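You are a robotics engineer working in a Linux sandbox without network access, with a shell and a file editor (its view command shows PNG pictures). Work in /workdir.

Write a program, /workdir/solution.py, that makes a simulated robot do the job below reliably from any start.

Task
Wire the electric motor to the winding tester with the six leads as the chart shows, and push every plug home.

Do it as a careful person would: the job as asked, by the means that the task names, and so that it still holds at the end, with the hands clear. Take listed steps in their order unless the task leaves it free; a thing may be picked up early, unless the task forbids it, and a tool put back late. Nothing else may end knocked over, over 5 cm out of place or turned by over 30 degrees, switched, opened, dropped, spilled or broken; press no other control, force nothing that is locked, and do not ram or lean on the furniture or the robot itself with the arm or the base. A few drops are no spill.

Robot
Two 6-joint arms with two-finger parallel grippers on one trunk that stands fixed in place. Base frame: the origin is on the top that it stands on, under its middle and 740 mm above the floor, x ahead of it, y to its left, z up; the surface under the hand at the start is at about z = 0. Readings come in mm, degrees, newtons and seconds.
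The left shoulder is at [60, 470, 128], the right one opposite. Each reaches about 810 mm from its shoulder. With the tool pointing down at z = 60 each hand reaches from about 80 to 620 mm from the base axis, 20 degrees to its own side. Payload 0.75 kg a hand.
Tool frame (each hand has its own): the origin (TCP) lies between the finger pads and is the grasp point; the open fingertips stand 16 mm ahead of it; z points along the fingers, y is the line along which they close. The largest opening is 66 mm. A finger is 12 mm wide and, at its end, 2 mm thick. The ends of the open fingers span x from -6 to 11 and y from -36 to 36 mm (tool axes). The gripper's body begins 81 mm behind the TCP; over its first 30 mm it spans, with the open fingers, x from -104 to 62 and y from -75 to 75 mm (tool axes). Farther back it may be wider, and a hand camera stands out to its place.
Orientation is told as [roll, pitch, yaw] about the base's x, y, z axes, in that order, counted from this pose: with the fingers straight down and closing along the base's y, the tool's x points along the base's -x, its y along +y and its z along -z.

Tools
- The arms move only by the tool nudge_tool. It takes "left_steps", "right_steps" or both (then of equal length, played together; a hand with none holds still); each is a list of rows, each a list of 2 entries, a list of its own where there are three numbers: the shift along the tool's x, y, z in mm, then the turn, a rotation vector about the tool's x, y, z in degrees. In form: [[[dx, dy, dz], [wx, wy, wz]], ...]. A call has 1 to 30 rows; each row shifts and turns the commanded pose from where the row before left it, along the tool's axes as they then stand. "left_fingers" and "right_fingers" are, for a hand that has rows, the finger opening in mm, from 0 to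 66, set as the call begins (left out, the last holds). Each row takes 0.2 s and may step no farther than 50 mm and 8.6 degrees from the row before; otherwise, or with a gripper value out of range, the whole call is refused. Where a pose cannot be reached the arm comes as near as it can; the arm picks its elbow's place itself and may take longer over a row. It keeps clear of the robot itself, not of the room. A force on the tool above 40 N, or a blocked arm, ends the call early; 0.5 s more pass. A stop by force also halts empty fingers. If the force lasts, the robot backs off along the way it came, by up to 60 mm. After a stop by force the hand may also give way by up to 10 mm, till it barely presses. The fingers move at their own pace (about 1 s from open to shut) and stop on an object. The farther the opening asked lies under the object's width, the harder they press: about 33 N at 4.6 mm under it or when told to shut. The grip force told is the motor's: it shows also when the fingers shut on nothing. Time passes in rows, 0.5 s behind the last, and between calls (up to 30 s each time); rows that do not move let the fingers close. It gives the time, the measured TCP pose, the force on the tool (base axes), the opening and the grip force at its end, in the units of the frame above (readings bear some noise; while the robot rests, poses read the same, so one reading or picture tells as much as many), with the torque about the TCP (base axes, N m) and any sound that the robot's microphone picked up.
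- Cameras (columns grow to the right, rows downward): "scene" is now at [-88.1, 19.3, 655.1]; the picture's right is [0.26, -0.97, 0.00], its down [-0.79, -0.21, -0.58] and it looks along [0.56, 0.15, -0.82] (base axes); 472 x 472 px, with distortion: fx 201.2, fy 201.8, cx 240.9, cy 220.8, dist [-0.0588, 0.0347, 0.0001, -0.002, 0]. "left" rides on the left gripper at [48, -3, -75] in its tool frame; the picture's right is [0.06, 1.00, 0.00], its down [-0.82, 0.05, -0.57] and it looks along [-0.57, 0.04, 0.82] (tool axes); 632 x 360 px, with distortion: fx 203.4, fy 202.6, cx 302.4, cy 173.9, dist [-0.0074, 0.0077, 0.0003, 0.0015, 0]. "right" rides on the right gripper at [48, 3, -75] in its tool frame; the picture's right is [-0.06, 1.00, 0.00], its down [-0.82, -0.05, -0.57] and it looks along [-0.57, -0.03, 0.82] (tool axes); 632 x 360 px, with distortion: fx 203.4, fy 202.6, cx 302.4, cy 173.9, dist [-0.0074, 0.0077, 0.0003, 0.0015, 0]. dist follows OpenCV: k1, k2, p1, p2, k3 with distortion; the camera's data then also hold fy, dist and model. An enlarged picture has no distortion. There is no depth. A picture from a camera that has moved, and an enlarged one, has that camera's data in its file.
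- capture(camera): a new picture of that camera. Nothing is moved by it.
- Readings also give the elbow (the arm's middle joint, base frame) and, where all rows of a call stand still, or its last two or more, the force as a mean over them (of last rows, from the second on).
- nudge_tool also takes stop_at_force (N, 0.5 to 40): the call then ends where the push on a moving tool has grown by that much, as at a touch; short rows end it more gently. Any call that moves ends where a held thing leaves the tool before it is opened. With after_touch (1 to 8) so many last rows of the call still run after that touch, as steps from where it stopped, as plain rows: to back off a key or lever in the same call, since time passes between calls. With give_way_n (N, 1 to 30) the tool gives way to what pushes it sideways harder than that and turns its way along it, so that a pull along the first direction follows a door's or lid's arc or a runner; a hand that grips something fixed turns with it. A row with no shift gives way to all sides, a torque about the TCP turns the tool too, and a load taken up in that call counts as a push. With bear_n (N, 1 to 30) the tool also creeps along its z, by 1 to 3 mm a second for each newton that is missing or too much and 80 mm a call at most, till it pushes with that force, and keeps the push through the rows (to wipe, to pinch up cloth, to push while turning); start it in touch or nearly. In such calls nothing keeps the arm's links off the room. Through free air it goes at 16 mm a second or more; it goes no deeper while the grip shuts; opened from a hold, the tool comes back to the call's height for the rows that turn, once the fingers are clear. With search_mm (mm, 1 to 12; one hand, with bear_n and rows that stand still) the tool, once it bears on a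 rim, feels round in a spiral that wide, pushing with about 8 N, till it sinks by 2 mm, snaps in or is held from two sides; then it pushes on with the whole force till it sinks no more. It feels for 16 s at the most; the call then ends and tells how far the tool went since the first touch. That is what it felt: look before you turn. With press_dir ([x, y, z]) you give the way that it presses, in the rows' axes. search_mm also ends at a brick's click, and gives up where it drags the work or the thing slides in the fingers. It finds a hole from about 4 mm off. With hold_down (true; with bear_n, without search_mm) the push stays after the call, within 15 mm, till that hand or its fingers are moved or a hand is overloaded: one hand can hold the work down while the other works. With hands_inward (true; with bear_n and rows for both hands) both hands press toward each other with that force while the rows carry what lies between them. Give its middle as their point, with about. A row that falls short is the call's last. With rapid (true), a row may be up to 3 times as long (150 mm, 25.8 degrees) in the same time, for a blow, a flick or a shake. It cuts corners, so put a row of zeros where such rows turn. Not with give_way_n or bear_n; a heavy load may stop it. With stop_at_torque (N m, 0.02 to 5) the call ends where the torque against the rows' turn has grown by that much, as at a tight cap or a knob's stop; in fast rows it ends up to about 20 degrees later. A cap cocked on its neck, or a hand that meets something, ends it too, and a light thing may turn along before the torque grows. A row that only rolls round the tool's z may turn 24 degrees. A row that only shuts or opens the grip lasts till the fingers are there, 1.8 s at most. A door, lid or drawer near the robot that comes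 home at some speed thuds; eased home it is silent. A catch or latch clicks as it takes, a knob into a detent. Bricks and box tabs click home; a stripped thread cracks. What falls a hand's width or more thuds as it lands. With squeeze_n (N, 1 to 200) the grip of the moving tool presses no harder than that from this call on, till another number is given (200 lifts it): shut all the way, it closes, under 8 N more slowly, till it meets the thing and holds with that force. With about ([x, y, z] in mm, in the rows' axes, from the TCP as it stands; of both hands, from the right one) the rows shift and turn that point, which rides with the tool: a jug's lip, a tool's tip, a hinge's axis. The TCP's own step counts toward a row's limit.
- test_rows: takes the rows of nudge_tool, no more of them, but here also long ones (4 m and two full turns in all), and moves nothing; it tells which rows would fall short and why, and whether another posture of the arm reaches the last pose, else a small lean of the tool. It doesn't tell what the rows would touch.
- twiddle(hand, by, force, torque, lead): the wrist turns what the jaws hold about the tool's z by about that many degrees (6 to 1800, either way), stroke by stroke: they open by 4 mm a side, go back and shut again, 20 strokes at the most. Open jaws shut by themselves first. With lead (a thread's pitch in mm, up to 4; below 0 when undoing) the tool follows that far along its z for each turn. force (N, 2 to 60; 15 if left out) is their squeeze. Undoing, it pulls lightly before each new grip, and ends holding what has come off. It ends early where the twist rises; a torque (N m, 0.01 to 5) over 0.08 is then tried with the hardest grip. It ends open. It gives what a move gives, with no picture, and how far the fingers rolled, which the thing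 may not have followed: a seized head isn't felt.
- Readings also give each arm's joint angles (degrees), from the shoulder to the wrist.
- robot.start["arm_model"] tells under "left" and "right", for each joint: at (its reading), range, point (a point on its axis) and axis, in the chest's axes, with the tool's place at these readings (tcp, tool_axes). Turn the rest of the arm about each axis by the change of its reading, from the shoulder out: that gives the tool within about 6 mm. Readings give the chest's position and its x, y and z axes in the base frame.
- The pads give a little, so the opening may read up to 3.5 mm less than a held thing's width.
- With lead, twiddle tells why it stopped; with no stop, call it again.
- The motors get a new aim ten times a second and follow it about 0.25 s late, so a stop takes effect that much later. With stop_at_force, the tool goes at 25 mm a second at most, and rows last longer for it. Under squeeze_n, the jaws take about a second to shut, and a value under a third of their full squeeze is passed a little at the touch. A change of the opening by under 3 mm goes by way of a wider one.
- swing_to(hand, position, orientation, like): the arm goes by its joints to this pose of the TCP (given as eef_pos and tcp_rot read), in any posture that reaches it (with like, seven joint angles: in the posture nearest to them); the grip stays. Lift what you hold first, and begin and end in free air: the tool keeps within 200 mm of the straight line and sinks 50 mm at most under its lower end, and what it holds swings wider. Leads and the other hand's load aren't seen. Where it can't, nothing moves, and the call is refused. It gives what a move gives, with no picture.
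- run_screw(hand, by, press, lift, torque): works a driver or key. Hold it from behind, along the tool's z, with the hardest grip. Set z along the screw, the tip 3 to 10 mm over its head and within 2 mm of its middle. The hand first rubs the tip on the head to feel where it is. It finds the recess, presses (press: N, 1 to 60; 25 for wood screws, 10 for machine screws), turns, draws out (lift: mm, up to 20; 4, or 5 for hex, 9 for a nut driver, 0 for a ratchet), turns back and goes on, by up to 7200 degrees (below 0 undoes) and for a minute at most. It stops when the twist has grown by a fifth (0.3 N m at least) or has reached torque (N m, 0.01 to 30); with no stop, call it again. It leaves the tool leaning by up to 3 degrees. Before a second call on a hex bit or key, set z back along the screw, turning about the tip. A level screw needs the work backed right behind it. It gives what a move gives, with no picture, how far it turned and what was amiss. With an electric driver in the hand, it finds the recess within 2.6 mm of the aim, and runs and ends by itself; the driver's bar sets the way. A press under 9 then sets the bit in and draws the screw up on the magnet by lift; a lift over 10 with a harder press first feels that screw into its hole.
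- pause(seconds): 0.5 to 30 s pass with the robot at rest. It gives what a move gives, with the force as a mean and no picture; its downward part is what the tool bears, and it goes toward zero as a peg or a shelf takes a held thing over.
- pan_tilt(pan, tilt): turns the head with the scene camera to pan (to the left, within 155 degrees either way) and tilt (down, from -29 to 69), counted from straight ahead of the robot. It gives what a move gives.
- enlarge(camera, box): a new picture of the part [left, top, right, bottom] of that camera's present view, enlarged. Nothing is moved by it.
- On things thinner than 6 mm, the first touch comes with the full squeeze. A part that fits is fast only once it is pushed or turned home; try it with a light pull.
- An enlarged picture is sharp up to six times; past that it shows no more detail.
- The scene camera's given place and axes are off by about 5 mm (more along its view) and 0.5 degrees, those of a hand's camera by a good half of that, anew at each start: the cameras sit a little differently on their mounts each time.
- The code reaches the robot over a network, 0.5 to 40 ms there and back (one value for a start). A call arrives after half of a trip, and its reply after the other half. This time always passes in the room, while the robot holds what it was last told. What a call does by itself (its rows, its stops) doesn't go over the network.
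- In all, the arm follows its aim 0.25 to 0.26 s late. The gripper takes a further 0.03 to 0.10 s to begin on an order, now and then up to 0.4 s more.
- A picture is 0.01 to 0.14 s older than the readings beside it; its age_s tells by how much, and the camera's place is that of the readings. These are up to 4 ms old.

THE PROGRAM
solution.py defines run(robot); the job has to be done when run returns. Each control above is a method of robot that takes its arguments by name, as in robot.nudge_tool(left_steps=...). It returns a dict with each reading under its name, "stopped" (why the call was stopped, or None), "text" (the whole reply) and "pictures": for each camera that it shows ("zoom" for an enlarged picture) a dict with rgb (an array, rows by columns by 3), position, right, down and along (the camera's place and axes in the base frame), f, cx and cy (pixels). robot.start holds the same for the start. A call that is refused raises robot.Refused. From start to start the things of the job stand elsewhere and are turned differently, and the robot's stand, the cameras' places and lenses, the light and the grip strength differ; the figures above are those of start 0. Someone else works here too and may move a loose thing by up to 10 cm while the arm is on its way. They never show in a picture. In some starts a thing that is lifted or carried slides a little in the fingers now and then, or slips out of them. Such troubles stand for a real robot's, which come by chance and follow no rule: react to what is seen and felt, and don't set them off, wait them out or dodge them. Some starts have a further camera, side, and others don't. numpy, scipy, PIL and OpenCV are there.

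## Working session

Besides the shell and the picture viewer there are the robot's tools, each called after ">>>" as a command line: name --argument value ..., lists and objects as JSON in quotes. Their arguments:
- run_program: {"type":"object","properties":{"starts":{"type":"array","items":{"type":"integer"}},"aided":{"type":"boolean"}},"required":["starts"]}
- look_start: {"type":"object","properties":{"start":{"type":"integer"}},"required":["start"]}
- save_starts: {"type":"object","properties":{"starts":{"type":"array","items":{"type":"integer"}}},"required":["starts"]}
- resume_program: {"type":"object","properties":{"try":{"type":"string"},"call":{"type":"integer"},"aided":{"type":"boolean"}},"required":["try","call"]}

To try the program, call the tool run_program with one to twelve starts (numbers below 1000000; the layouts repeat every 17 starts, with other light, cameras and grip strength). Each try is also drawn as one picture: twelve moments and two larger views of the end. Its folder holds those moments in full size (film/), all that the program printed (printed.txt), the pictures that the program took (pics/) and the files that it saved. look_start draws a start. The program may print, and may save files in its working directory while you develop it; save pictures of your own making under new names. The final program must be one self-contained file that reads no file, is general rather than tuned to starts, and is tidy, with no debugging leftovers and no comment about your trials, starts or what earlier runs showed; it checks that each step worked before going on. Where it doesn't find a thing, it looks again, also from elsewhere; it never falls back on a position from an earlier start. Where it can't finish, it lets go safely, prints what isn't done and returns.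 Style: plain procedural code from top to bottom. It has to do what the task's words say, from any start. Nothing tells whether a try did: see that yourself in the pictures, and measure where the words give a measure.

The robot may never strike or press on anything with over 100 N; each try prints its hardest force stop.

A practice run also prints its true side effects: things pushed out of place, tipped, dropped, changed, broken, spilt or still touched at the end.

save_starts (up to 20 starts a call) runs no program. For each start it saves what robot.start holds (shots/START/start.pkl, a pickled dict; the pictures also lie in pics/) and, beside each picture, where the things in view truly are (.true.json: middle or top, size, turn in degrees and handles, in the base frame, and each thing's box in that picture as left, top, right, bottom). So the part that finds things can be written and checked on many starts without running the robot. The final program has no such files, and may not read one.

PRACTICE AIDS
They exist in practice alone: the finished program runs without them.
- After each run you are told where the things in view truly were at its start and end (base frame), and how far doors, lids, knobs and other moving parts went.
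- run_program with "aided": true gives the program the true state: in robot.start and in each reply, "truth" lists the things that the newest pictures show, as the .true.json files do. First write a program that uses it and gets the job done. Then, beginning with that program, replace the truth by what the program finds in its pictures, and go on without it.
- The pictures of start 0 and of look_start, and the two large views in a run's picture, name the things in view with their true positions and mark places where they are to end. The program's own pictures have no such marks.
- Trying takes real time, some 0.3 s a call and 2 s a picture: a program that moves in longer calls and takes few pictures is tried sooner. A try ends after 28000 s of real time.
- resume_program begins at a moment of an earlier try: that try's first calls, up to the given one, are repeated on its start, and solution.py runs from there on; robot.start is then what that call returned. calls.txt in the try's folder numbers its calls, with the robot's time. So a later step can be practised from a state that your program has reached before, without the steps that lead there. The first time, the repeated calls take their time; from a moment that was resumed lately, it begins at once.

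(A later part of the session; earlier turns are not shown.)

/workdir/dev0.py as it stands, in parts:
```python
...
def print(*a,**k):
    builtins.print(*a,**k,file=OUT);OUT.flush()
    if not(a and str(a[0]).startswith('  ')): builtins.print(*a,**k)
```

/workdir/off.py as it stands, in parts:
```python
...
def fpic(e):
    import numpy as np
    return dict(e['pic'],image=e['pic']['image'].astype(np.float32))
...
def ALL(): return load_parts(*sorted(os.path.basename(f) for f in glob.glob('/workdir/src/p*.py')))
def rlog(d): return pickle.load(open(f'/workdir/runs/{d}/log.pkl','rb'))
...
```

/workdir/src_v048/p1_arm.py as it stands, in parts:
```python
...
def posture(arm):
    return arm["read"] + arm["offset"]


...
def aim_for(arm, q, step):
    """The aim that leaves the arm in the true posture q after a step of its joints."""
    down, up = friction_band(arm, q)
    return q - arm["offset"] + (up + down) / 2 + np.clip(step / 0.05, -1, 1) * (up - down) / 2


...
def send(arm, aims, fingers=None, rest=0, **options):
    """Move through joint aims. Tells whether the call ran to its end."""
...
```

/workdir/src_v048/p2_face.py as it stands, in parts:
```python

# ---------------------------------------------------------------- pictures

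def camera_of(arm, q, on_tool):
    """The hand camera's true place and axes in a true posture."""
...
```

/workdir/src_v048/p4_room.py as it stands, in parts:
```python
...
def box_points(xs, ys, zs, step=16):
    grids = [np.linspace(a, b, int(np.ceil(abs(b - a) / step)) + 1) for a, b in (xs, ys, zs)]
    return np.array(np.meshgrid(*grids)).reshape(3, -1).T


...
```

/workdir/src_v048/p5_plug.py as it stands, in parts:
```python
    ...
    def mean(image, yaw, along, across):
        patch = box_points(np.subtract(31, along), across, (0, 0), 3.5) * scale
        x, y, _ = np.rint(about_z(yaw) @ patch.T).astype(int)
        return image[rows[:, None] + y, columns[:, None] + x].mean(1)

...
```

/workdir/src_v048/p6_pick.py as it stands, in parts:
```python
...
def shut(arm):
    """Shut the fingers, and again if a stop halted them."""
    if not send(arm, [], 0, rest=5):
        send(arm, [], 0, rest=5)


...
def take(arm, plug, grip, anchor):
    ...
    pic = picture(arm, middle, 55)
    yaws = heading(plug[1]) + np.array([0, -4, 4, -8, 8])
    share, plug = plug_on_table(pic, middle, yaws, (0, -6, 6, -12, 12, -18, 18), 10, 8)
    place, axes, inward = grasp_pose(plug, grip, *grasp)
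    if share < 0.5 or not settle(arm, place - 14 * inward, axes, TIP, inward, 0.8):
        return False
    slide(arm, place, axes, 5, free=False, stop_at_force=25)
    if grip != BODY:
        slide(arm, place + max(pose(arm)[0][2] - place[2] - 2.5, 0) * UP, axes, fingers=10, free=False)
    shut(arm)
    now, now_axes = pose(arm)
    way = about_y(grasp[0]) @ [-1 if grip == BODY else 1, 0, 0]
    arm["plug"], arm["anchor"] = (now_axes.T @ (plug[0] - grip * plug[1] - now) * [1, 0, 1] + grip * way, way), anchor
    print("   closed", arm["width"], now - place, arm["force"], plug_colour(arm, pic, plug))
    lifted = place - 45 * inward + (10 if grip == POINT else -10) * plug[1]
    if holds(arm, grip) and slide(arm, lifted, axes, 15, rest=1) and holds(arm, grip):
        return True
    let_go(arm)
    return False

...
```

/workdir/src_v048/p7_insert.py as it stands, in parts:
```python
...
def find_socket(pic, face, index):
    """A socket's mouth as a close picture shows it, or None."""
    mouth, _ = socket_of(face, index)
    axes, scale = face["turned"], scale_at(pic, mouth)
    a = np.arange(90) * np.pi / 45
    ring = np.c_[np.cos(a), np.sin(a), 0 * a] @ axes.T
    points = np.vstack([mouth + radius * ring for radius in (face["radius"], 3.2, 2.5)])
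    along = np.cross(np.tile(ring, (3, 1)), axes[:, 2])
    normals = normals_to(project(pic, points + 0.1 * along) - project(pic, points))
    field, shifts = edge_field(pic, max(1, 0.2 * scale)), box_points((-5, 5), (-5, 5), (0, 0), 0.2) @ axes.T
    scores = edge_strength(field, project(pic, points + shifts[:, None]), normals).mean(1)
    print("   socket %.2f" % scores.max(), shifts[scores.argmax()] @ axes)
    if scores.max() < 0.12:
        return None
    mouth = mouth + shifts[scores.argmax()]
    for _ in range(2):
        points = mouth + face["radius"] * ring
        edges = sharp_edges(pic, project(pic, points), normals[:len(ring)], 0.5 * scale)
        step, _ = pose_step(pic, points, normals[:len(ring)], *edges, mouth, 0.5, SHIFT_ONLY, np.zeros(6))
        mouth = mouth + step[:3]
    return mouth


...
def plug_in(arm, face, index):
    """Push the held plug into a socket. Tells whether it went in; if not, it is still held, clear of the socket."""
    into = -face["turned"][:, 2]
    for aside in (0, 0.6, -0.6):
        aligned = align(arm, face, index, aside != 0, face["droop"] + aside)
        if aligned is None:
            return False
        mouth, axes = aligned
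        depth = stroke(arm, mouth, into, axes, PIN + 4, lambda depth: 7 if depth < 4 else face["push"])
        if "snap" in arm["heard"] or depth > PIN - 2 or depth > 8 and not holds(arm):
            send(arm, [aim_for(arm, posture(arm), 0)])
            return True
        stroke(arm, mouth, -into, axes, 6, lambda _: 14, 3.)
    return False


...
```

View /workdir/v/a.png

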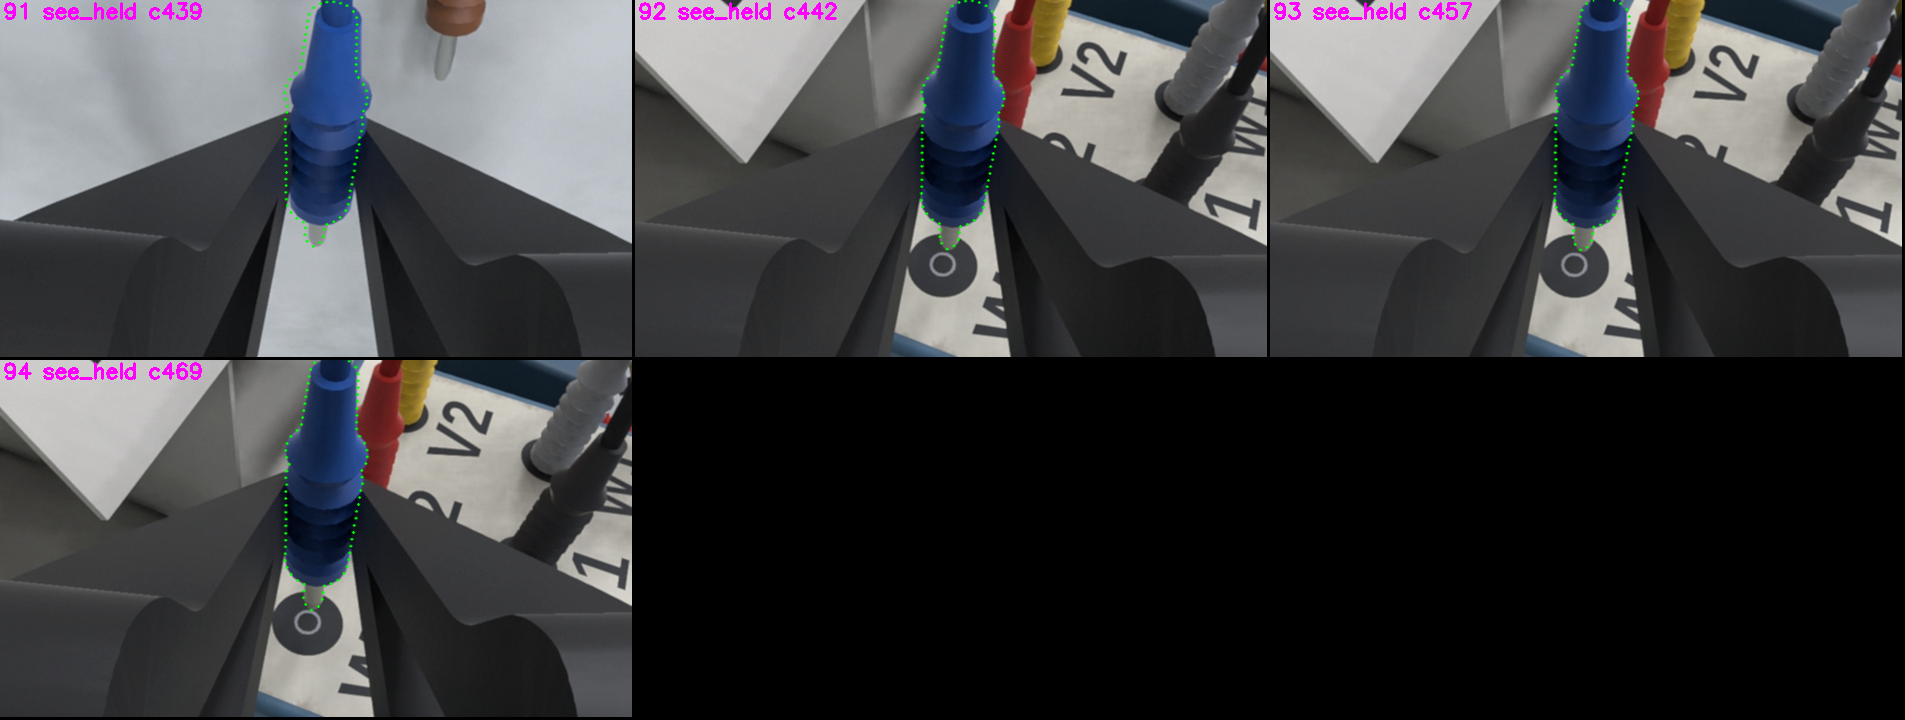

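```bash
cd /workdir && cat > t4.py <<'E'
import re,sys,glob,numpy as np
np.set_printoptions(precision=1,suppress=True,linewidth=200)
num=lambda l:[float(x) for x in re.findall(r'-?\d+\.?\d*(?:e-?\d+)?',l)]
allrows=[]
for f in sorted(glob.glob('runs/04[67]_*/out.txt')):
    S=[];rows=None
    for l in open(f):
        if '==' in l: cur=l.split()[1:3]
        if l.startswith('   socket'): rows=[];S.append((cur,num(l)[1:3],rows))
        if l.startswith('   push') and rows is not None:
            v=num(l);rows.append(v[:4]+[v[7],'snap' in l])
    s=f[5:16]
    for cur,off,rows in S:
        if cur[0]!='motor' or not rows: continue
        R=np.array(rows);ok=R[:,5].any()
        k=R[:,5].argmax() if ok else R[:,0].argmax()
        m=(R[:,3]>5)&(R[:,3]<12)
        s+=' %s(%.1f,%.1f)%s%.0f'%(cur[1][:2],*off,'+' if ok else 'X',R[k,3])
        if ok and m.any(): allrows.append([*off,*R[m,1:3].mean(0),R[k,3]])
    print(s)
A=np.array(allrows);print(np.corrcoef(A.T).round(2).tolist());print(A.mean(0),A.std(0))
E
python t4.py
```

```text
046_start51 ye(-1.0,0.2)+16 gr(-1.4,-0.2)+15 re(-0.8,0.2)+17 bl(-1.0,0.4)+17 bl(-0.8,0.4)+16 br(-1.2,0.2)+16
046_start52 ye(0.6,0.4)+16 gr(0.4,1.0)+16 re(0.6,1.0)+17 bl(0.6,1.4)+16 bl(0.4,1.4)+17 br(0.4,1.2)+17
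046_start53 ye(-1.0,1.4)+17 gr(-0.2,1.2)+16 re(-0.8,1.2)+17 bl(-0.4,0.8)+15 bl(-0.4,0.4)+17 br(-0.6,0.8)+16
046_start54 ye(1.8,0.8)+17 gr(2.0,1.4)+16 re(2.2,0.8)+16 bl(2.0,1.2)+18 bl(1.0,1.2)+17 br(1.2,1.2)+16
046_start55 ye(0.8,1.2)X-0 ye(0.8,1.2)+16 gr(1.2,1.2)+16 re(1.2,0.8)+17 bl(1.2,0.6)+17 bl(1.6,0.4)+16 br(1.6,0.6)+16
046_start58 ye(0.8,1.0)+17 gr(1.2,1.2)+17 re(1.2,0.8)+17 bl(0.8,0.4)+17 bl(1.0,0.6)+17 br(0.8,0.4)+17
046_start59 ye(0.8,0.6)+16 gr(1.2,0.2)+16 re(1.4,0.6)+17 bl(1.2,0.4)+17 bl(1.2,0.4)+17 br(1.0,1.0)+16
046_start60 ye(1.2,1.8)+16 gr(0.8,1.4)+16 re(1.4,1.2)+16 bl(1.2,1.0)+17 bl(1.4,1.2)+17 br(1.2,1.2)+17
046_start61 ye(2.2,0.8)X-0 ye(2.0,1.2)+16 gr(1.6,1.2)+15 re(2.2,1.2)+17 bl(2.0,1.0)X-1 bl(1.6,1.2)+17 bl(2.0,1.4)X0 bl(1.8,1.4)+17 br(1.4,1.0)+16
046_start64 ye(1.2,-0.4)+17 gr(0.6,0.6)+17 re(0.8,-0.4)+18 bl(1.2,0.2)+17 bl(0.2,-0.2)+16 br(0.0,-0.2)+16
046_start66 ye(-0.2,0.2)+17 gr(0.2,0.4)+16 re(-0.4,-0.2)+15 bl(-0.0,-0.4)+16 bl(-0.4,-0.2)+17 br(0.0,0.0)+16
046_start67 ye(2.8,1.4)+16 gr(3.6,1.6)+16 re(3.8,1.0)+17 bl(3.4,1.6)+17 bl(3.0,1.4)+16 br(3.2,1.6)+17
047_start10 ye(0.8,1.4)+17 gr(1.0,1.2)+16 re(0.4,1.2)+16 bl(0.6,1.6)+17 bl(0.6,1.0)+16 br(1.2,1.4)+16
047_start70 ye(-1.0,1.4)+16 gr(-0.4,1.6)+15 re(-0.6,1.2)+16 bl(-0.6,0.8)+15 bl(-0.6,0.4)+14 br(-0.8,0.6)+14
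047_start72 ye(-0.8,1.0)X1 ye(-0.8,0.6)+17 gr(-1.0,1.0)+16 re(-0.8,0.4)+17 bl(-0.4,0.4)+17 bl(-0.4,0.2)+16 br(-0.8,0.2)+17
047_start73 ye(2.8,0.8)+17 gr(2.8,0.8)X-1 gr(3.4,0.8)+15 re(3.2,1.0)+15 bl(2.6,0.8)+17 bl(2.6,1.0)+16 br(3.2,0.6)+16
047_start74 ye(1.6,-0.0)+17 gr(1.8,-0.0)+16 re(1.8,-0.2)+17 bl(1.4,0.2)+16 bl(1.4,-0.4)+17 br(1.8,0.6)+17
047_start78 ye(0.6,0.4)+17 gr(0.6,0.6)+16 re(1.4,0.2)+17 bl(1.0,0.2)+16 bl(1.0,1.0)+16 br(0.4,0.6)+17
047_start79 ye(-1.6,0.6)+16 gr(-2.0,0.8)+16 re(-1.6,1.0)+16 bl(-1.8,1.4)+15 bl(-1.2,1.4)+17 br(-1.8,0.8)+16
047_start80 ye(3.6,2.8)+16 gr(3.6,2.2)X-1 gr(3.6,1.8)+15 re(3.4,2.0)+16 bl(3.6,1.8)+16 bl(3.8,1.8)X-1 bl(3.8,1.8)X-4 bl(4.0,1.6)X-1 bl(3.6,1.8)+16 br(3.8,1.6)+16
047_start81 ye(0.0,1.0)+16 gr(0.4,0.8)+16 re(0.4,1.0)+16 bl(0.2,1.0)+17 bl(0.4,1.4)+17 br(0.4,1.2)+17
047_start82 ye(0.0,0.8)+17 gr(0.8,0.6)+16 re(0.2,0.8)+17 bl(0.6,0.8)+15 bl(0.4,0.6)+17 br(1.0,0.6)+17
047_start83 ye(0.2,0.2)+16 gr(0.4,0.4)+15 re(-0.4,-0.2)+15 bl(0.4,0.2)+17 bl(0.0,-0.4)+15
047_start84 ye(1.8,0.8)+18 gr(2.0,1.2)+16 re(2.0,1.0)X1 re(2.0,1.0)+17 bl(2.6,1.0)+17 bl(1.8,1.2)+15 br(2.0,1.0)+16
[[1.0, 0.38, 0.0, 0.04, 0.1], [0.38, 1.0, -0.1, -0.01, -0.1], [0.0, -0.1, 1.0, -0.24, 0.04], [0.04, -0.01, -0.24, 1.0, -0.07], [0.1, -0.1, 0.04, -0.07, 1.0]]
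[ 0.9  0.8 -0.2  0.1 16.4] [1.3 0.6 0.2 0.3 0.6]
```

```bash
cd /workdir && cat tr.py; python tr.py 047_start84 337 346 | cut -c1-200; cat > t5.py <<'E'
from off import *
import numpy as np
np.set_printoptions(precision=1,suppress=True,linewidth=200)
# forces at the end of descents and after shutting
for run in sorted(glob.glob('runs/04[67]_*')):
    L=[e for e in rlog(run[5:]) if e['tag']=='send'];s=run[5:]
    for i,e in enumerate(L):
        if e['opts'][1].get('stop_at_force')==25:
            j=i+1
            while L[j]['aims']: j+=1
            s+=' %.0f/%.0f'%(e['force'][2],L[j]['force'][2])+('' if e['ok'] else 's')+('' if L[j]['ok'] else 'X')
    print(s)
E
python t5.py
```

```text
# tr.py RUN c0 c1 : moves between calls
from off import *
g=ALL();globals().update(g);np.set_printoptions(precision=0,suppress=True,linewidth=200)
run,c0,c1=sys.argv[1],int(sys.argv[2]),int(sys.argv[3]);LG=rlog(run)
arms={e['hand']:e['arm'] for e in LG if e['tag']=='pic'}
for e in LG:
    if c0<=e['call']<=c1:
        if e['tag']=='pic': print(e['call'],'pic',e['name']);continue
        arm=arms[e['hand']];p,A=forward(arm,e['read']+arm['offset'])
        print(e['call'],e['hand'][0],*[forward(arm,a+arm['offset'])[0].round() for a in e['aims']][::max(1,len(e['aims'])//3)],'->',p,'z',(A[:,2]*10).round(),'-x',(-A[:,0]*10).round(),'F',e['force'],e['width'],e['reply'].get('heard',''))
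337 pic take
338 l [208. 269.  48.] [205. 269.  31.] -> [205. 269.  34.] z [ 3.  2. -9.] -x [8. 5. 4.] F [-0. -0.  2.] 16.3 
339 l [206. 270.  31.] -> [204. 271.  31.] z [ 4.  2. -9.] -x [8. 5. 4.] F [ 0. -0.  2.] 16.3 
340 l [207. 265.  37.] -> [204. 271.  31.] z [ 3.  2. -9.] -x [8. 5. 4.] F [-1.  3. -1.] 16.3 
341 l [208. 265.  38.] -> [205. 270.  32.] z [ 3.  2. -9.] -x [8. 5. 4.] F [-1.  3. -2.] 16.3 
342 l [206. 269.  27.] [206. 269.  22.] [206. 270.  17.] -> [206. 270.  19.] z [ 4.  2. -9.] -x [8. 5. 4.] F [-4.  1. 18.] 17.0 
343 l -> [205. 271.  19.] z [ 4.  2. -9.] -x [8. 5. 4.] F [-3.  2.  5.] 11.3 
344 l -> [205. 271.  19.] z [ 4.  2. -9.] -x [8. 5. 4.] F [-1.  1.  3.] 11.3 
345 l [204. 263.  38.] [202. 262.  49.] [200. 261.  60.] [198. 259.  71.] -> [197. 263.  65.] z [ 3.  2. -9.] -x [8. 5. 4.] F [ 1. -1. -4.] 11.3 
346 pic see_held
046_start51 6/2 1/8 4/7 2/6 2/4 2/4 3/8 10/9 5/11 2/12 3/5 2/7 6/14 2/8
046_start52 2/9 10/13 2/6 2/7 2/6 1/1 3/6 4/10 3/11 2/6 6/8 7/10
046_start53 12/8 10/9 5/10 5/13 2/7 9/8 3/6 16/7 3/5 2/7 17/23 8/9 4/13 4/8
046_start54 5/11 8/11 6/15 7/8 9/9 10/17 7/4 15/16 14/15 8/8 10/11 9/11
046_start55 16/9 3/6 7/11 9/13 6/12 12/13 3/9 15/13 6/9 2/7 2/8 3/3 8/10 11/14
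046_start58 5/4 10/12 10/17 10/13 2/10 6/11 10/12 4/12 9/14 7/10 6/11 10/11
046_start59 9/8 1/7 1/5 5/9 7/14 7/14 8/14 2/1 6/7 1/7 11/14 8/11 14/17
046_start60 9/3 6/6 7/5 2/4 7/16 10/12 3/8 7/9 7/2 3/7 5/10 2/6 3/9 2/9
046_start61 -0/0s -0/0 6/11 2/6 6/8 4/8 8/12 2/11 2/1s 2/1 5/5 2/8 2/5 7/10 4/10 3/8
046_start64 6/3 3/6 9/9 2/4 1/8 2/8 2/7 5/8 2/5 2/4 9/14 3/1 2/9 2/4
046_start66 14/12 8/8 2/8 2/8 8/11 11/10 6/8 6/3 2/5 11/9 3/8 4/4 1/6 3/10
046_start67 10/8 12/10 8/14 21/22 14/14 5/15 7/8 11/11 12/14 14/19 20/2X 19/2X 19/15 10/7 14/21 12/20 13/16 11/15 15/16
047_start101 1/1s 10/8 12/16 8/6 9/10 14/18 5/11 11/16 4/1s 6/14 8/17 14/17 15/15 17/15 14/21
047_start70 6/5 7/7 2/7 11/12 2/8 4/9 9/11 10/3 2/5 3/9 2/6 2/6 2/8 2/6
047_start72 13/4 11/13 10/16 8/10 10/13 10/12 13/18 8/3 2/8 2/6 2/5 2/3 2/6 3/7
047_start73 5/2 10/10 7/11 9/14 12/11 14/13 6/13 10/4 8/13 6/16 10/12 10/13 10/15
047_start74 3/10 3/7 3/11 3/8 2/13 3/8 9/13 2/11 8/7 14/17 2/11 6/10 8/14 2/4
047_start78 10/2 12/11 8/10 2/7 13/14 7/11 15/21 6/6 2/7 15/12 2/5 9/10 12/12 9/10
047_start79 9/6 8/12 10/15 7/14 9/14 16/27 2/8 7/10 2/9 2/8 2/7 4/6
047_start80 9/3 12/15 10/14 12/11 14/18 12/19 12/13 8/5 11/18 12/19 11/13 7/13 11/11 11/15
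047_start81 2/5 1/4 6/10 2/7 3/6 3/9 2/6 4/7 2/5 2/10 2/15 0/2 3/6 2/8
047_start82 14/6 10/6 7/6 2/6 6/4 10/16 12/13 7/14 4/4 7/10 2/9 1/9 1/7 5/12
047_start83 8/11 2/8 1/10 5/10 3/8 1/11 8/12 2/0s 2/6 7/8 8/22 8/5 3/8
047_start84 2/1s 11/9 14/19 7/10 11/12 2/11 12/13 13/14 1/0s 18/5X 18/17 16/20 15/19 18/16 15/22
```

```bash
cd /workdir && python - <<'E'
def sub(f,a,b,n=1):
    s=open(f).read();assert s.count(a)==n,(f,a,s.count(a));open(f,'w').write(s.replace(a,b))
sub('src/p7_insert.py','send(arm, [aim_for(arm, posture(arm), 0)])','ease(arm)',2)
sub('src/p7_insert.py','box_points((-5, 5), (-5, 5), (0, 0), 0.2) @ axes.T','box_points((-7, 7), (-7, 7), (0, 0), 0.2) @ axes.T')
sub('src/p6_pick.py','''axes, fingers=10, free=False)
    shut(arm)''','''axes, fingers=10, free=False)
    if arm["force"][2] > 14:
        ease(arm)
    shut(arm)''')
sub('src/p1_arm.py','''

# ---------------------------------------------------------------- pictures''','''

def ease(arm):
    """Stop pressing, and stay in place."""
    send(arm, [aim_for(arm, posture(arm), 0)])


# ---------------------------------------------------------------- pictures''')
E
cat > t6.py <<'E'
from off import *
import numpy as np,io,contextlib
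new=ALL()
old={};exec(''.join(open(f).read() for f in sorted(glob.glob('src_v048/p*.py'))),old)
n=0;worst=0;t=0
for run in sorted(glob.glob('runs/047_*')):
    run=run[5:];P=[e for e in rlog(run) if e['tag']=='pic']
    for k,e in enumerate(P):
        if e['name']!='see_held': continue
        g=new;p,A=g['pose'](e['arm']);tip=p+A@e['arm']['plug'][0];out=[]
        for g in (old,new):
            for f,(pp,AA),pl in zip((g['MOTOR'],g['TESTER']),e['faces'],e['plugged']): f['place'],f['turned'],f['plugged']=pp,AA,pl
            f=g['MOTOR'] if e['hand']=='left' else g['TESTER']
            d=[np.linalg.norm(g['socket_of'](f,i)[0]-tip) for i in range(6)]
            if min(d)>26: break
            t0=time.time()
            with contextlib.redirect_stdout(io.StringIO()): out.append(g['find_socket'](fpic(e),f,int(np.argmin(d))))
            t=time.time()-t0
        if len(out)==2:
            n+=1;d=9 if out[0] is None or out[1] is None else np.linalg.norm(out[0]-out[1])
            if d>0.05: print(run,k,d,out)
print(n,t)
E
time python t6.py
```

```text
154 0.17738747596740723Traceback (most recent call last):
  File "<stdin>", line 10, in <module>
  File "<stdin>", line 2, in sub
AssertionError: ('src/p1_arm.py', '\n\n# ---------------------------------------------------------------- pictures', 0)

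real	0m45.693s
user	0m42.257s
sys	0m4.832s
```

```bash
cd /workdir; diff -r src_v048 src; grep -n "pictures$" src/*.py; tail -12 src/p1_arm.py; cat fin.py; cat mk.py
```

```text
diff -r src_v048/p6_pick.py src/p6_pick.py
183a184,185
>     if arm["force"][2] > 14:
>         ease(arm)
diff -r src_v048/p7_insert.py src/p7_insert.py
63c63
<     field, shifts = edge_field(pic, max(1, 0.2 * scale)), box_points((-5, 5), (-5, 5), (0, 0), 0.2) @ axes.T
---
>     field, shifts = edge_field(pic, max(1, 0.2 * scale)), box_points((-7, 7), (-7, 7), (0, 0), 0.2) @ axes.T
161c161
<             send(arm, [aim_for(arm, posture(arm), 0)])
---
>             ease(arm)
183c183
<         send(arm, [aim_for(arm, posture(arm), 0)])
---
>         ease(arm)
src/p2_face.py:3:# ---------------------------------------------------------------- pictures
    arm["aim"] = aims[-1] if aims else arm["aim"]
    return True


def follow(arm, path, fingers=None, rest=0, free=True, **options):
    """Move through true postures. A miss in free air tells how far the aim is off what it is taken for."""
    aims = [aim_for(arm, q, q - last) for last, q in zip([posture(arm)] + path, path)]
    if not send(arm, aims, fingers, rest, **options):
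        return False
    if free:
        arm["aim"] = arm["aim"] - 0.75 * np.clip(path[-1] - posture(arm), -2, 2)
    return True
# builds the final solution.py: src without the development prints
import glob,re,ast
src=''.join(open(f).read() for f in sorted(glob.glob('/workdir/src/p*.py')))
src=''.join(l for l in src.splitlines(True) if not re.match(r'\s*print\("   ',l))
tree=ast.parse(src);open('/workdir/solution.py','w').write(src)
loads={n.id for n in ast.walk(tree) if isinstance(n,ast.Name) and isinstance(n.ctx,ast.Load)}
for n in tree.body:
    names=[n.name] if isinstance(n,ast.FunctionDef) else [m.id for m in ast.walk(n) if isinstance(m,ast.Name) and isinstance(m.ctx,ast.Store)] if isinstance(n,ast.Assign) else [a.asname or a.name for a in n.names] if isinstance(n,(ast.Import,ast.ImportFrom)) else []
    for x in names:
        if x not in loads and x!='run': print('unused global',x)
    if isinstance(n,ast.FunctionDef):
        L={m.id for m in ast.walk(n) if isinstance(m,ast.Name) and isinstance(m.ctx,ast.Load)}
        S={m.id for m in ast.walk(n) if isinstance(m,ast.Name) and isinstance(m.ctx,ast.Store)}|{a.arg for a in ast.walk(n) if isinstance(a,ast.arg)}
        if S-L-{'_'}: print('unused in',n.name,S-L-{'_'})
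keys=set(re.findall(r'(\w+)=',src))
print(len(src.splitlines()),'lines; longer than 125:',[i+1 for i,l in enumerate(src.splitlines()) if len(l)>125]);print([l.strip() for l in src.splitlines() if 'print(' in l])
import sys,glob,base64,zlib,pickle
src=''.join(open(f).read() for f in sorted(glob.glob('/workdir/src/p*.py')))
if len(sys.argv)>1:
    src+=open('/workdir/dev0.py').read()+open(sys.argv[1]).read()
if len(sys.argv)>2:
    b=open(sys.argv[2],'rb').read();src+='\nSTATE=%r\n'%base64.b64encode(zlib.compress(b)).decode();print('resume at call',pickle.loads(b)['calls'])
compile(src,'solution.py','exec');open('/workdir/solution.py','w').write(src)
```

```bash
cd /workdir && cat >> src/p1_arm.py <<'E'


def ease(arm):
    """Stop pressing, and stay in place."""
    send(arm, [aim_for(arm, posture(arm), 0)])
E
python fin.py && python mk.py full.py && rm -rf src_v049 && cp -r src src_v049; python -c "print([(s,s%17) for s in (102,104,105,108,110,111,112,115,117,118,107,113)])"
```

```text
1429 lines; longer than 125: []
['print("The motor or the tester was not found.")', 'print("Stopped, as the robot refused a call:", refusal)', 'print("Not plugged home: " + ", ".join(undone()) if undone() else "All six leads are plugged home at both ends.")']
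[(102, 0), (104, 2), (105, 3), (108, 6), (110, 8), (111, 9), (112, 10), (115, 13), (117, 15), (118, 16), (107, 5), (113, 11)]
```

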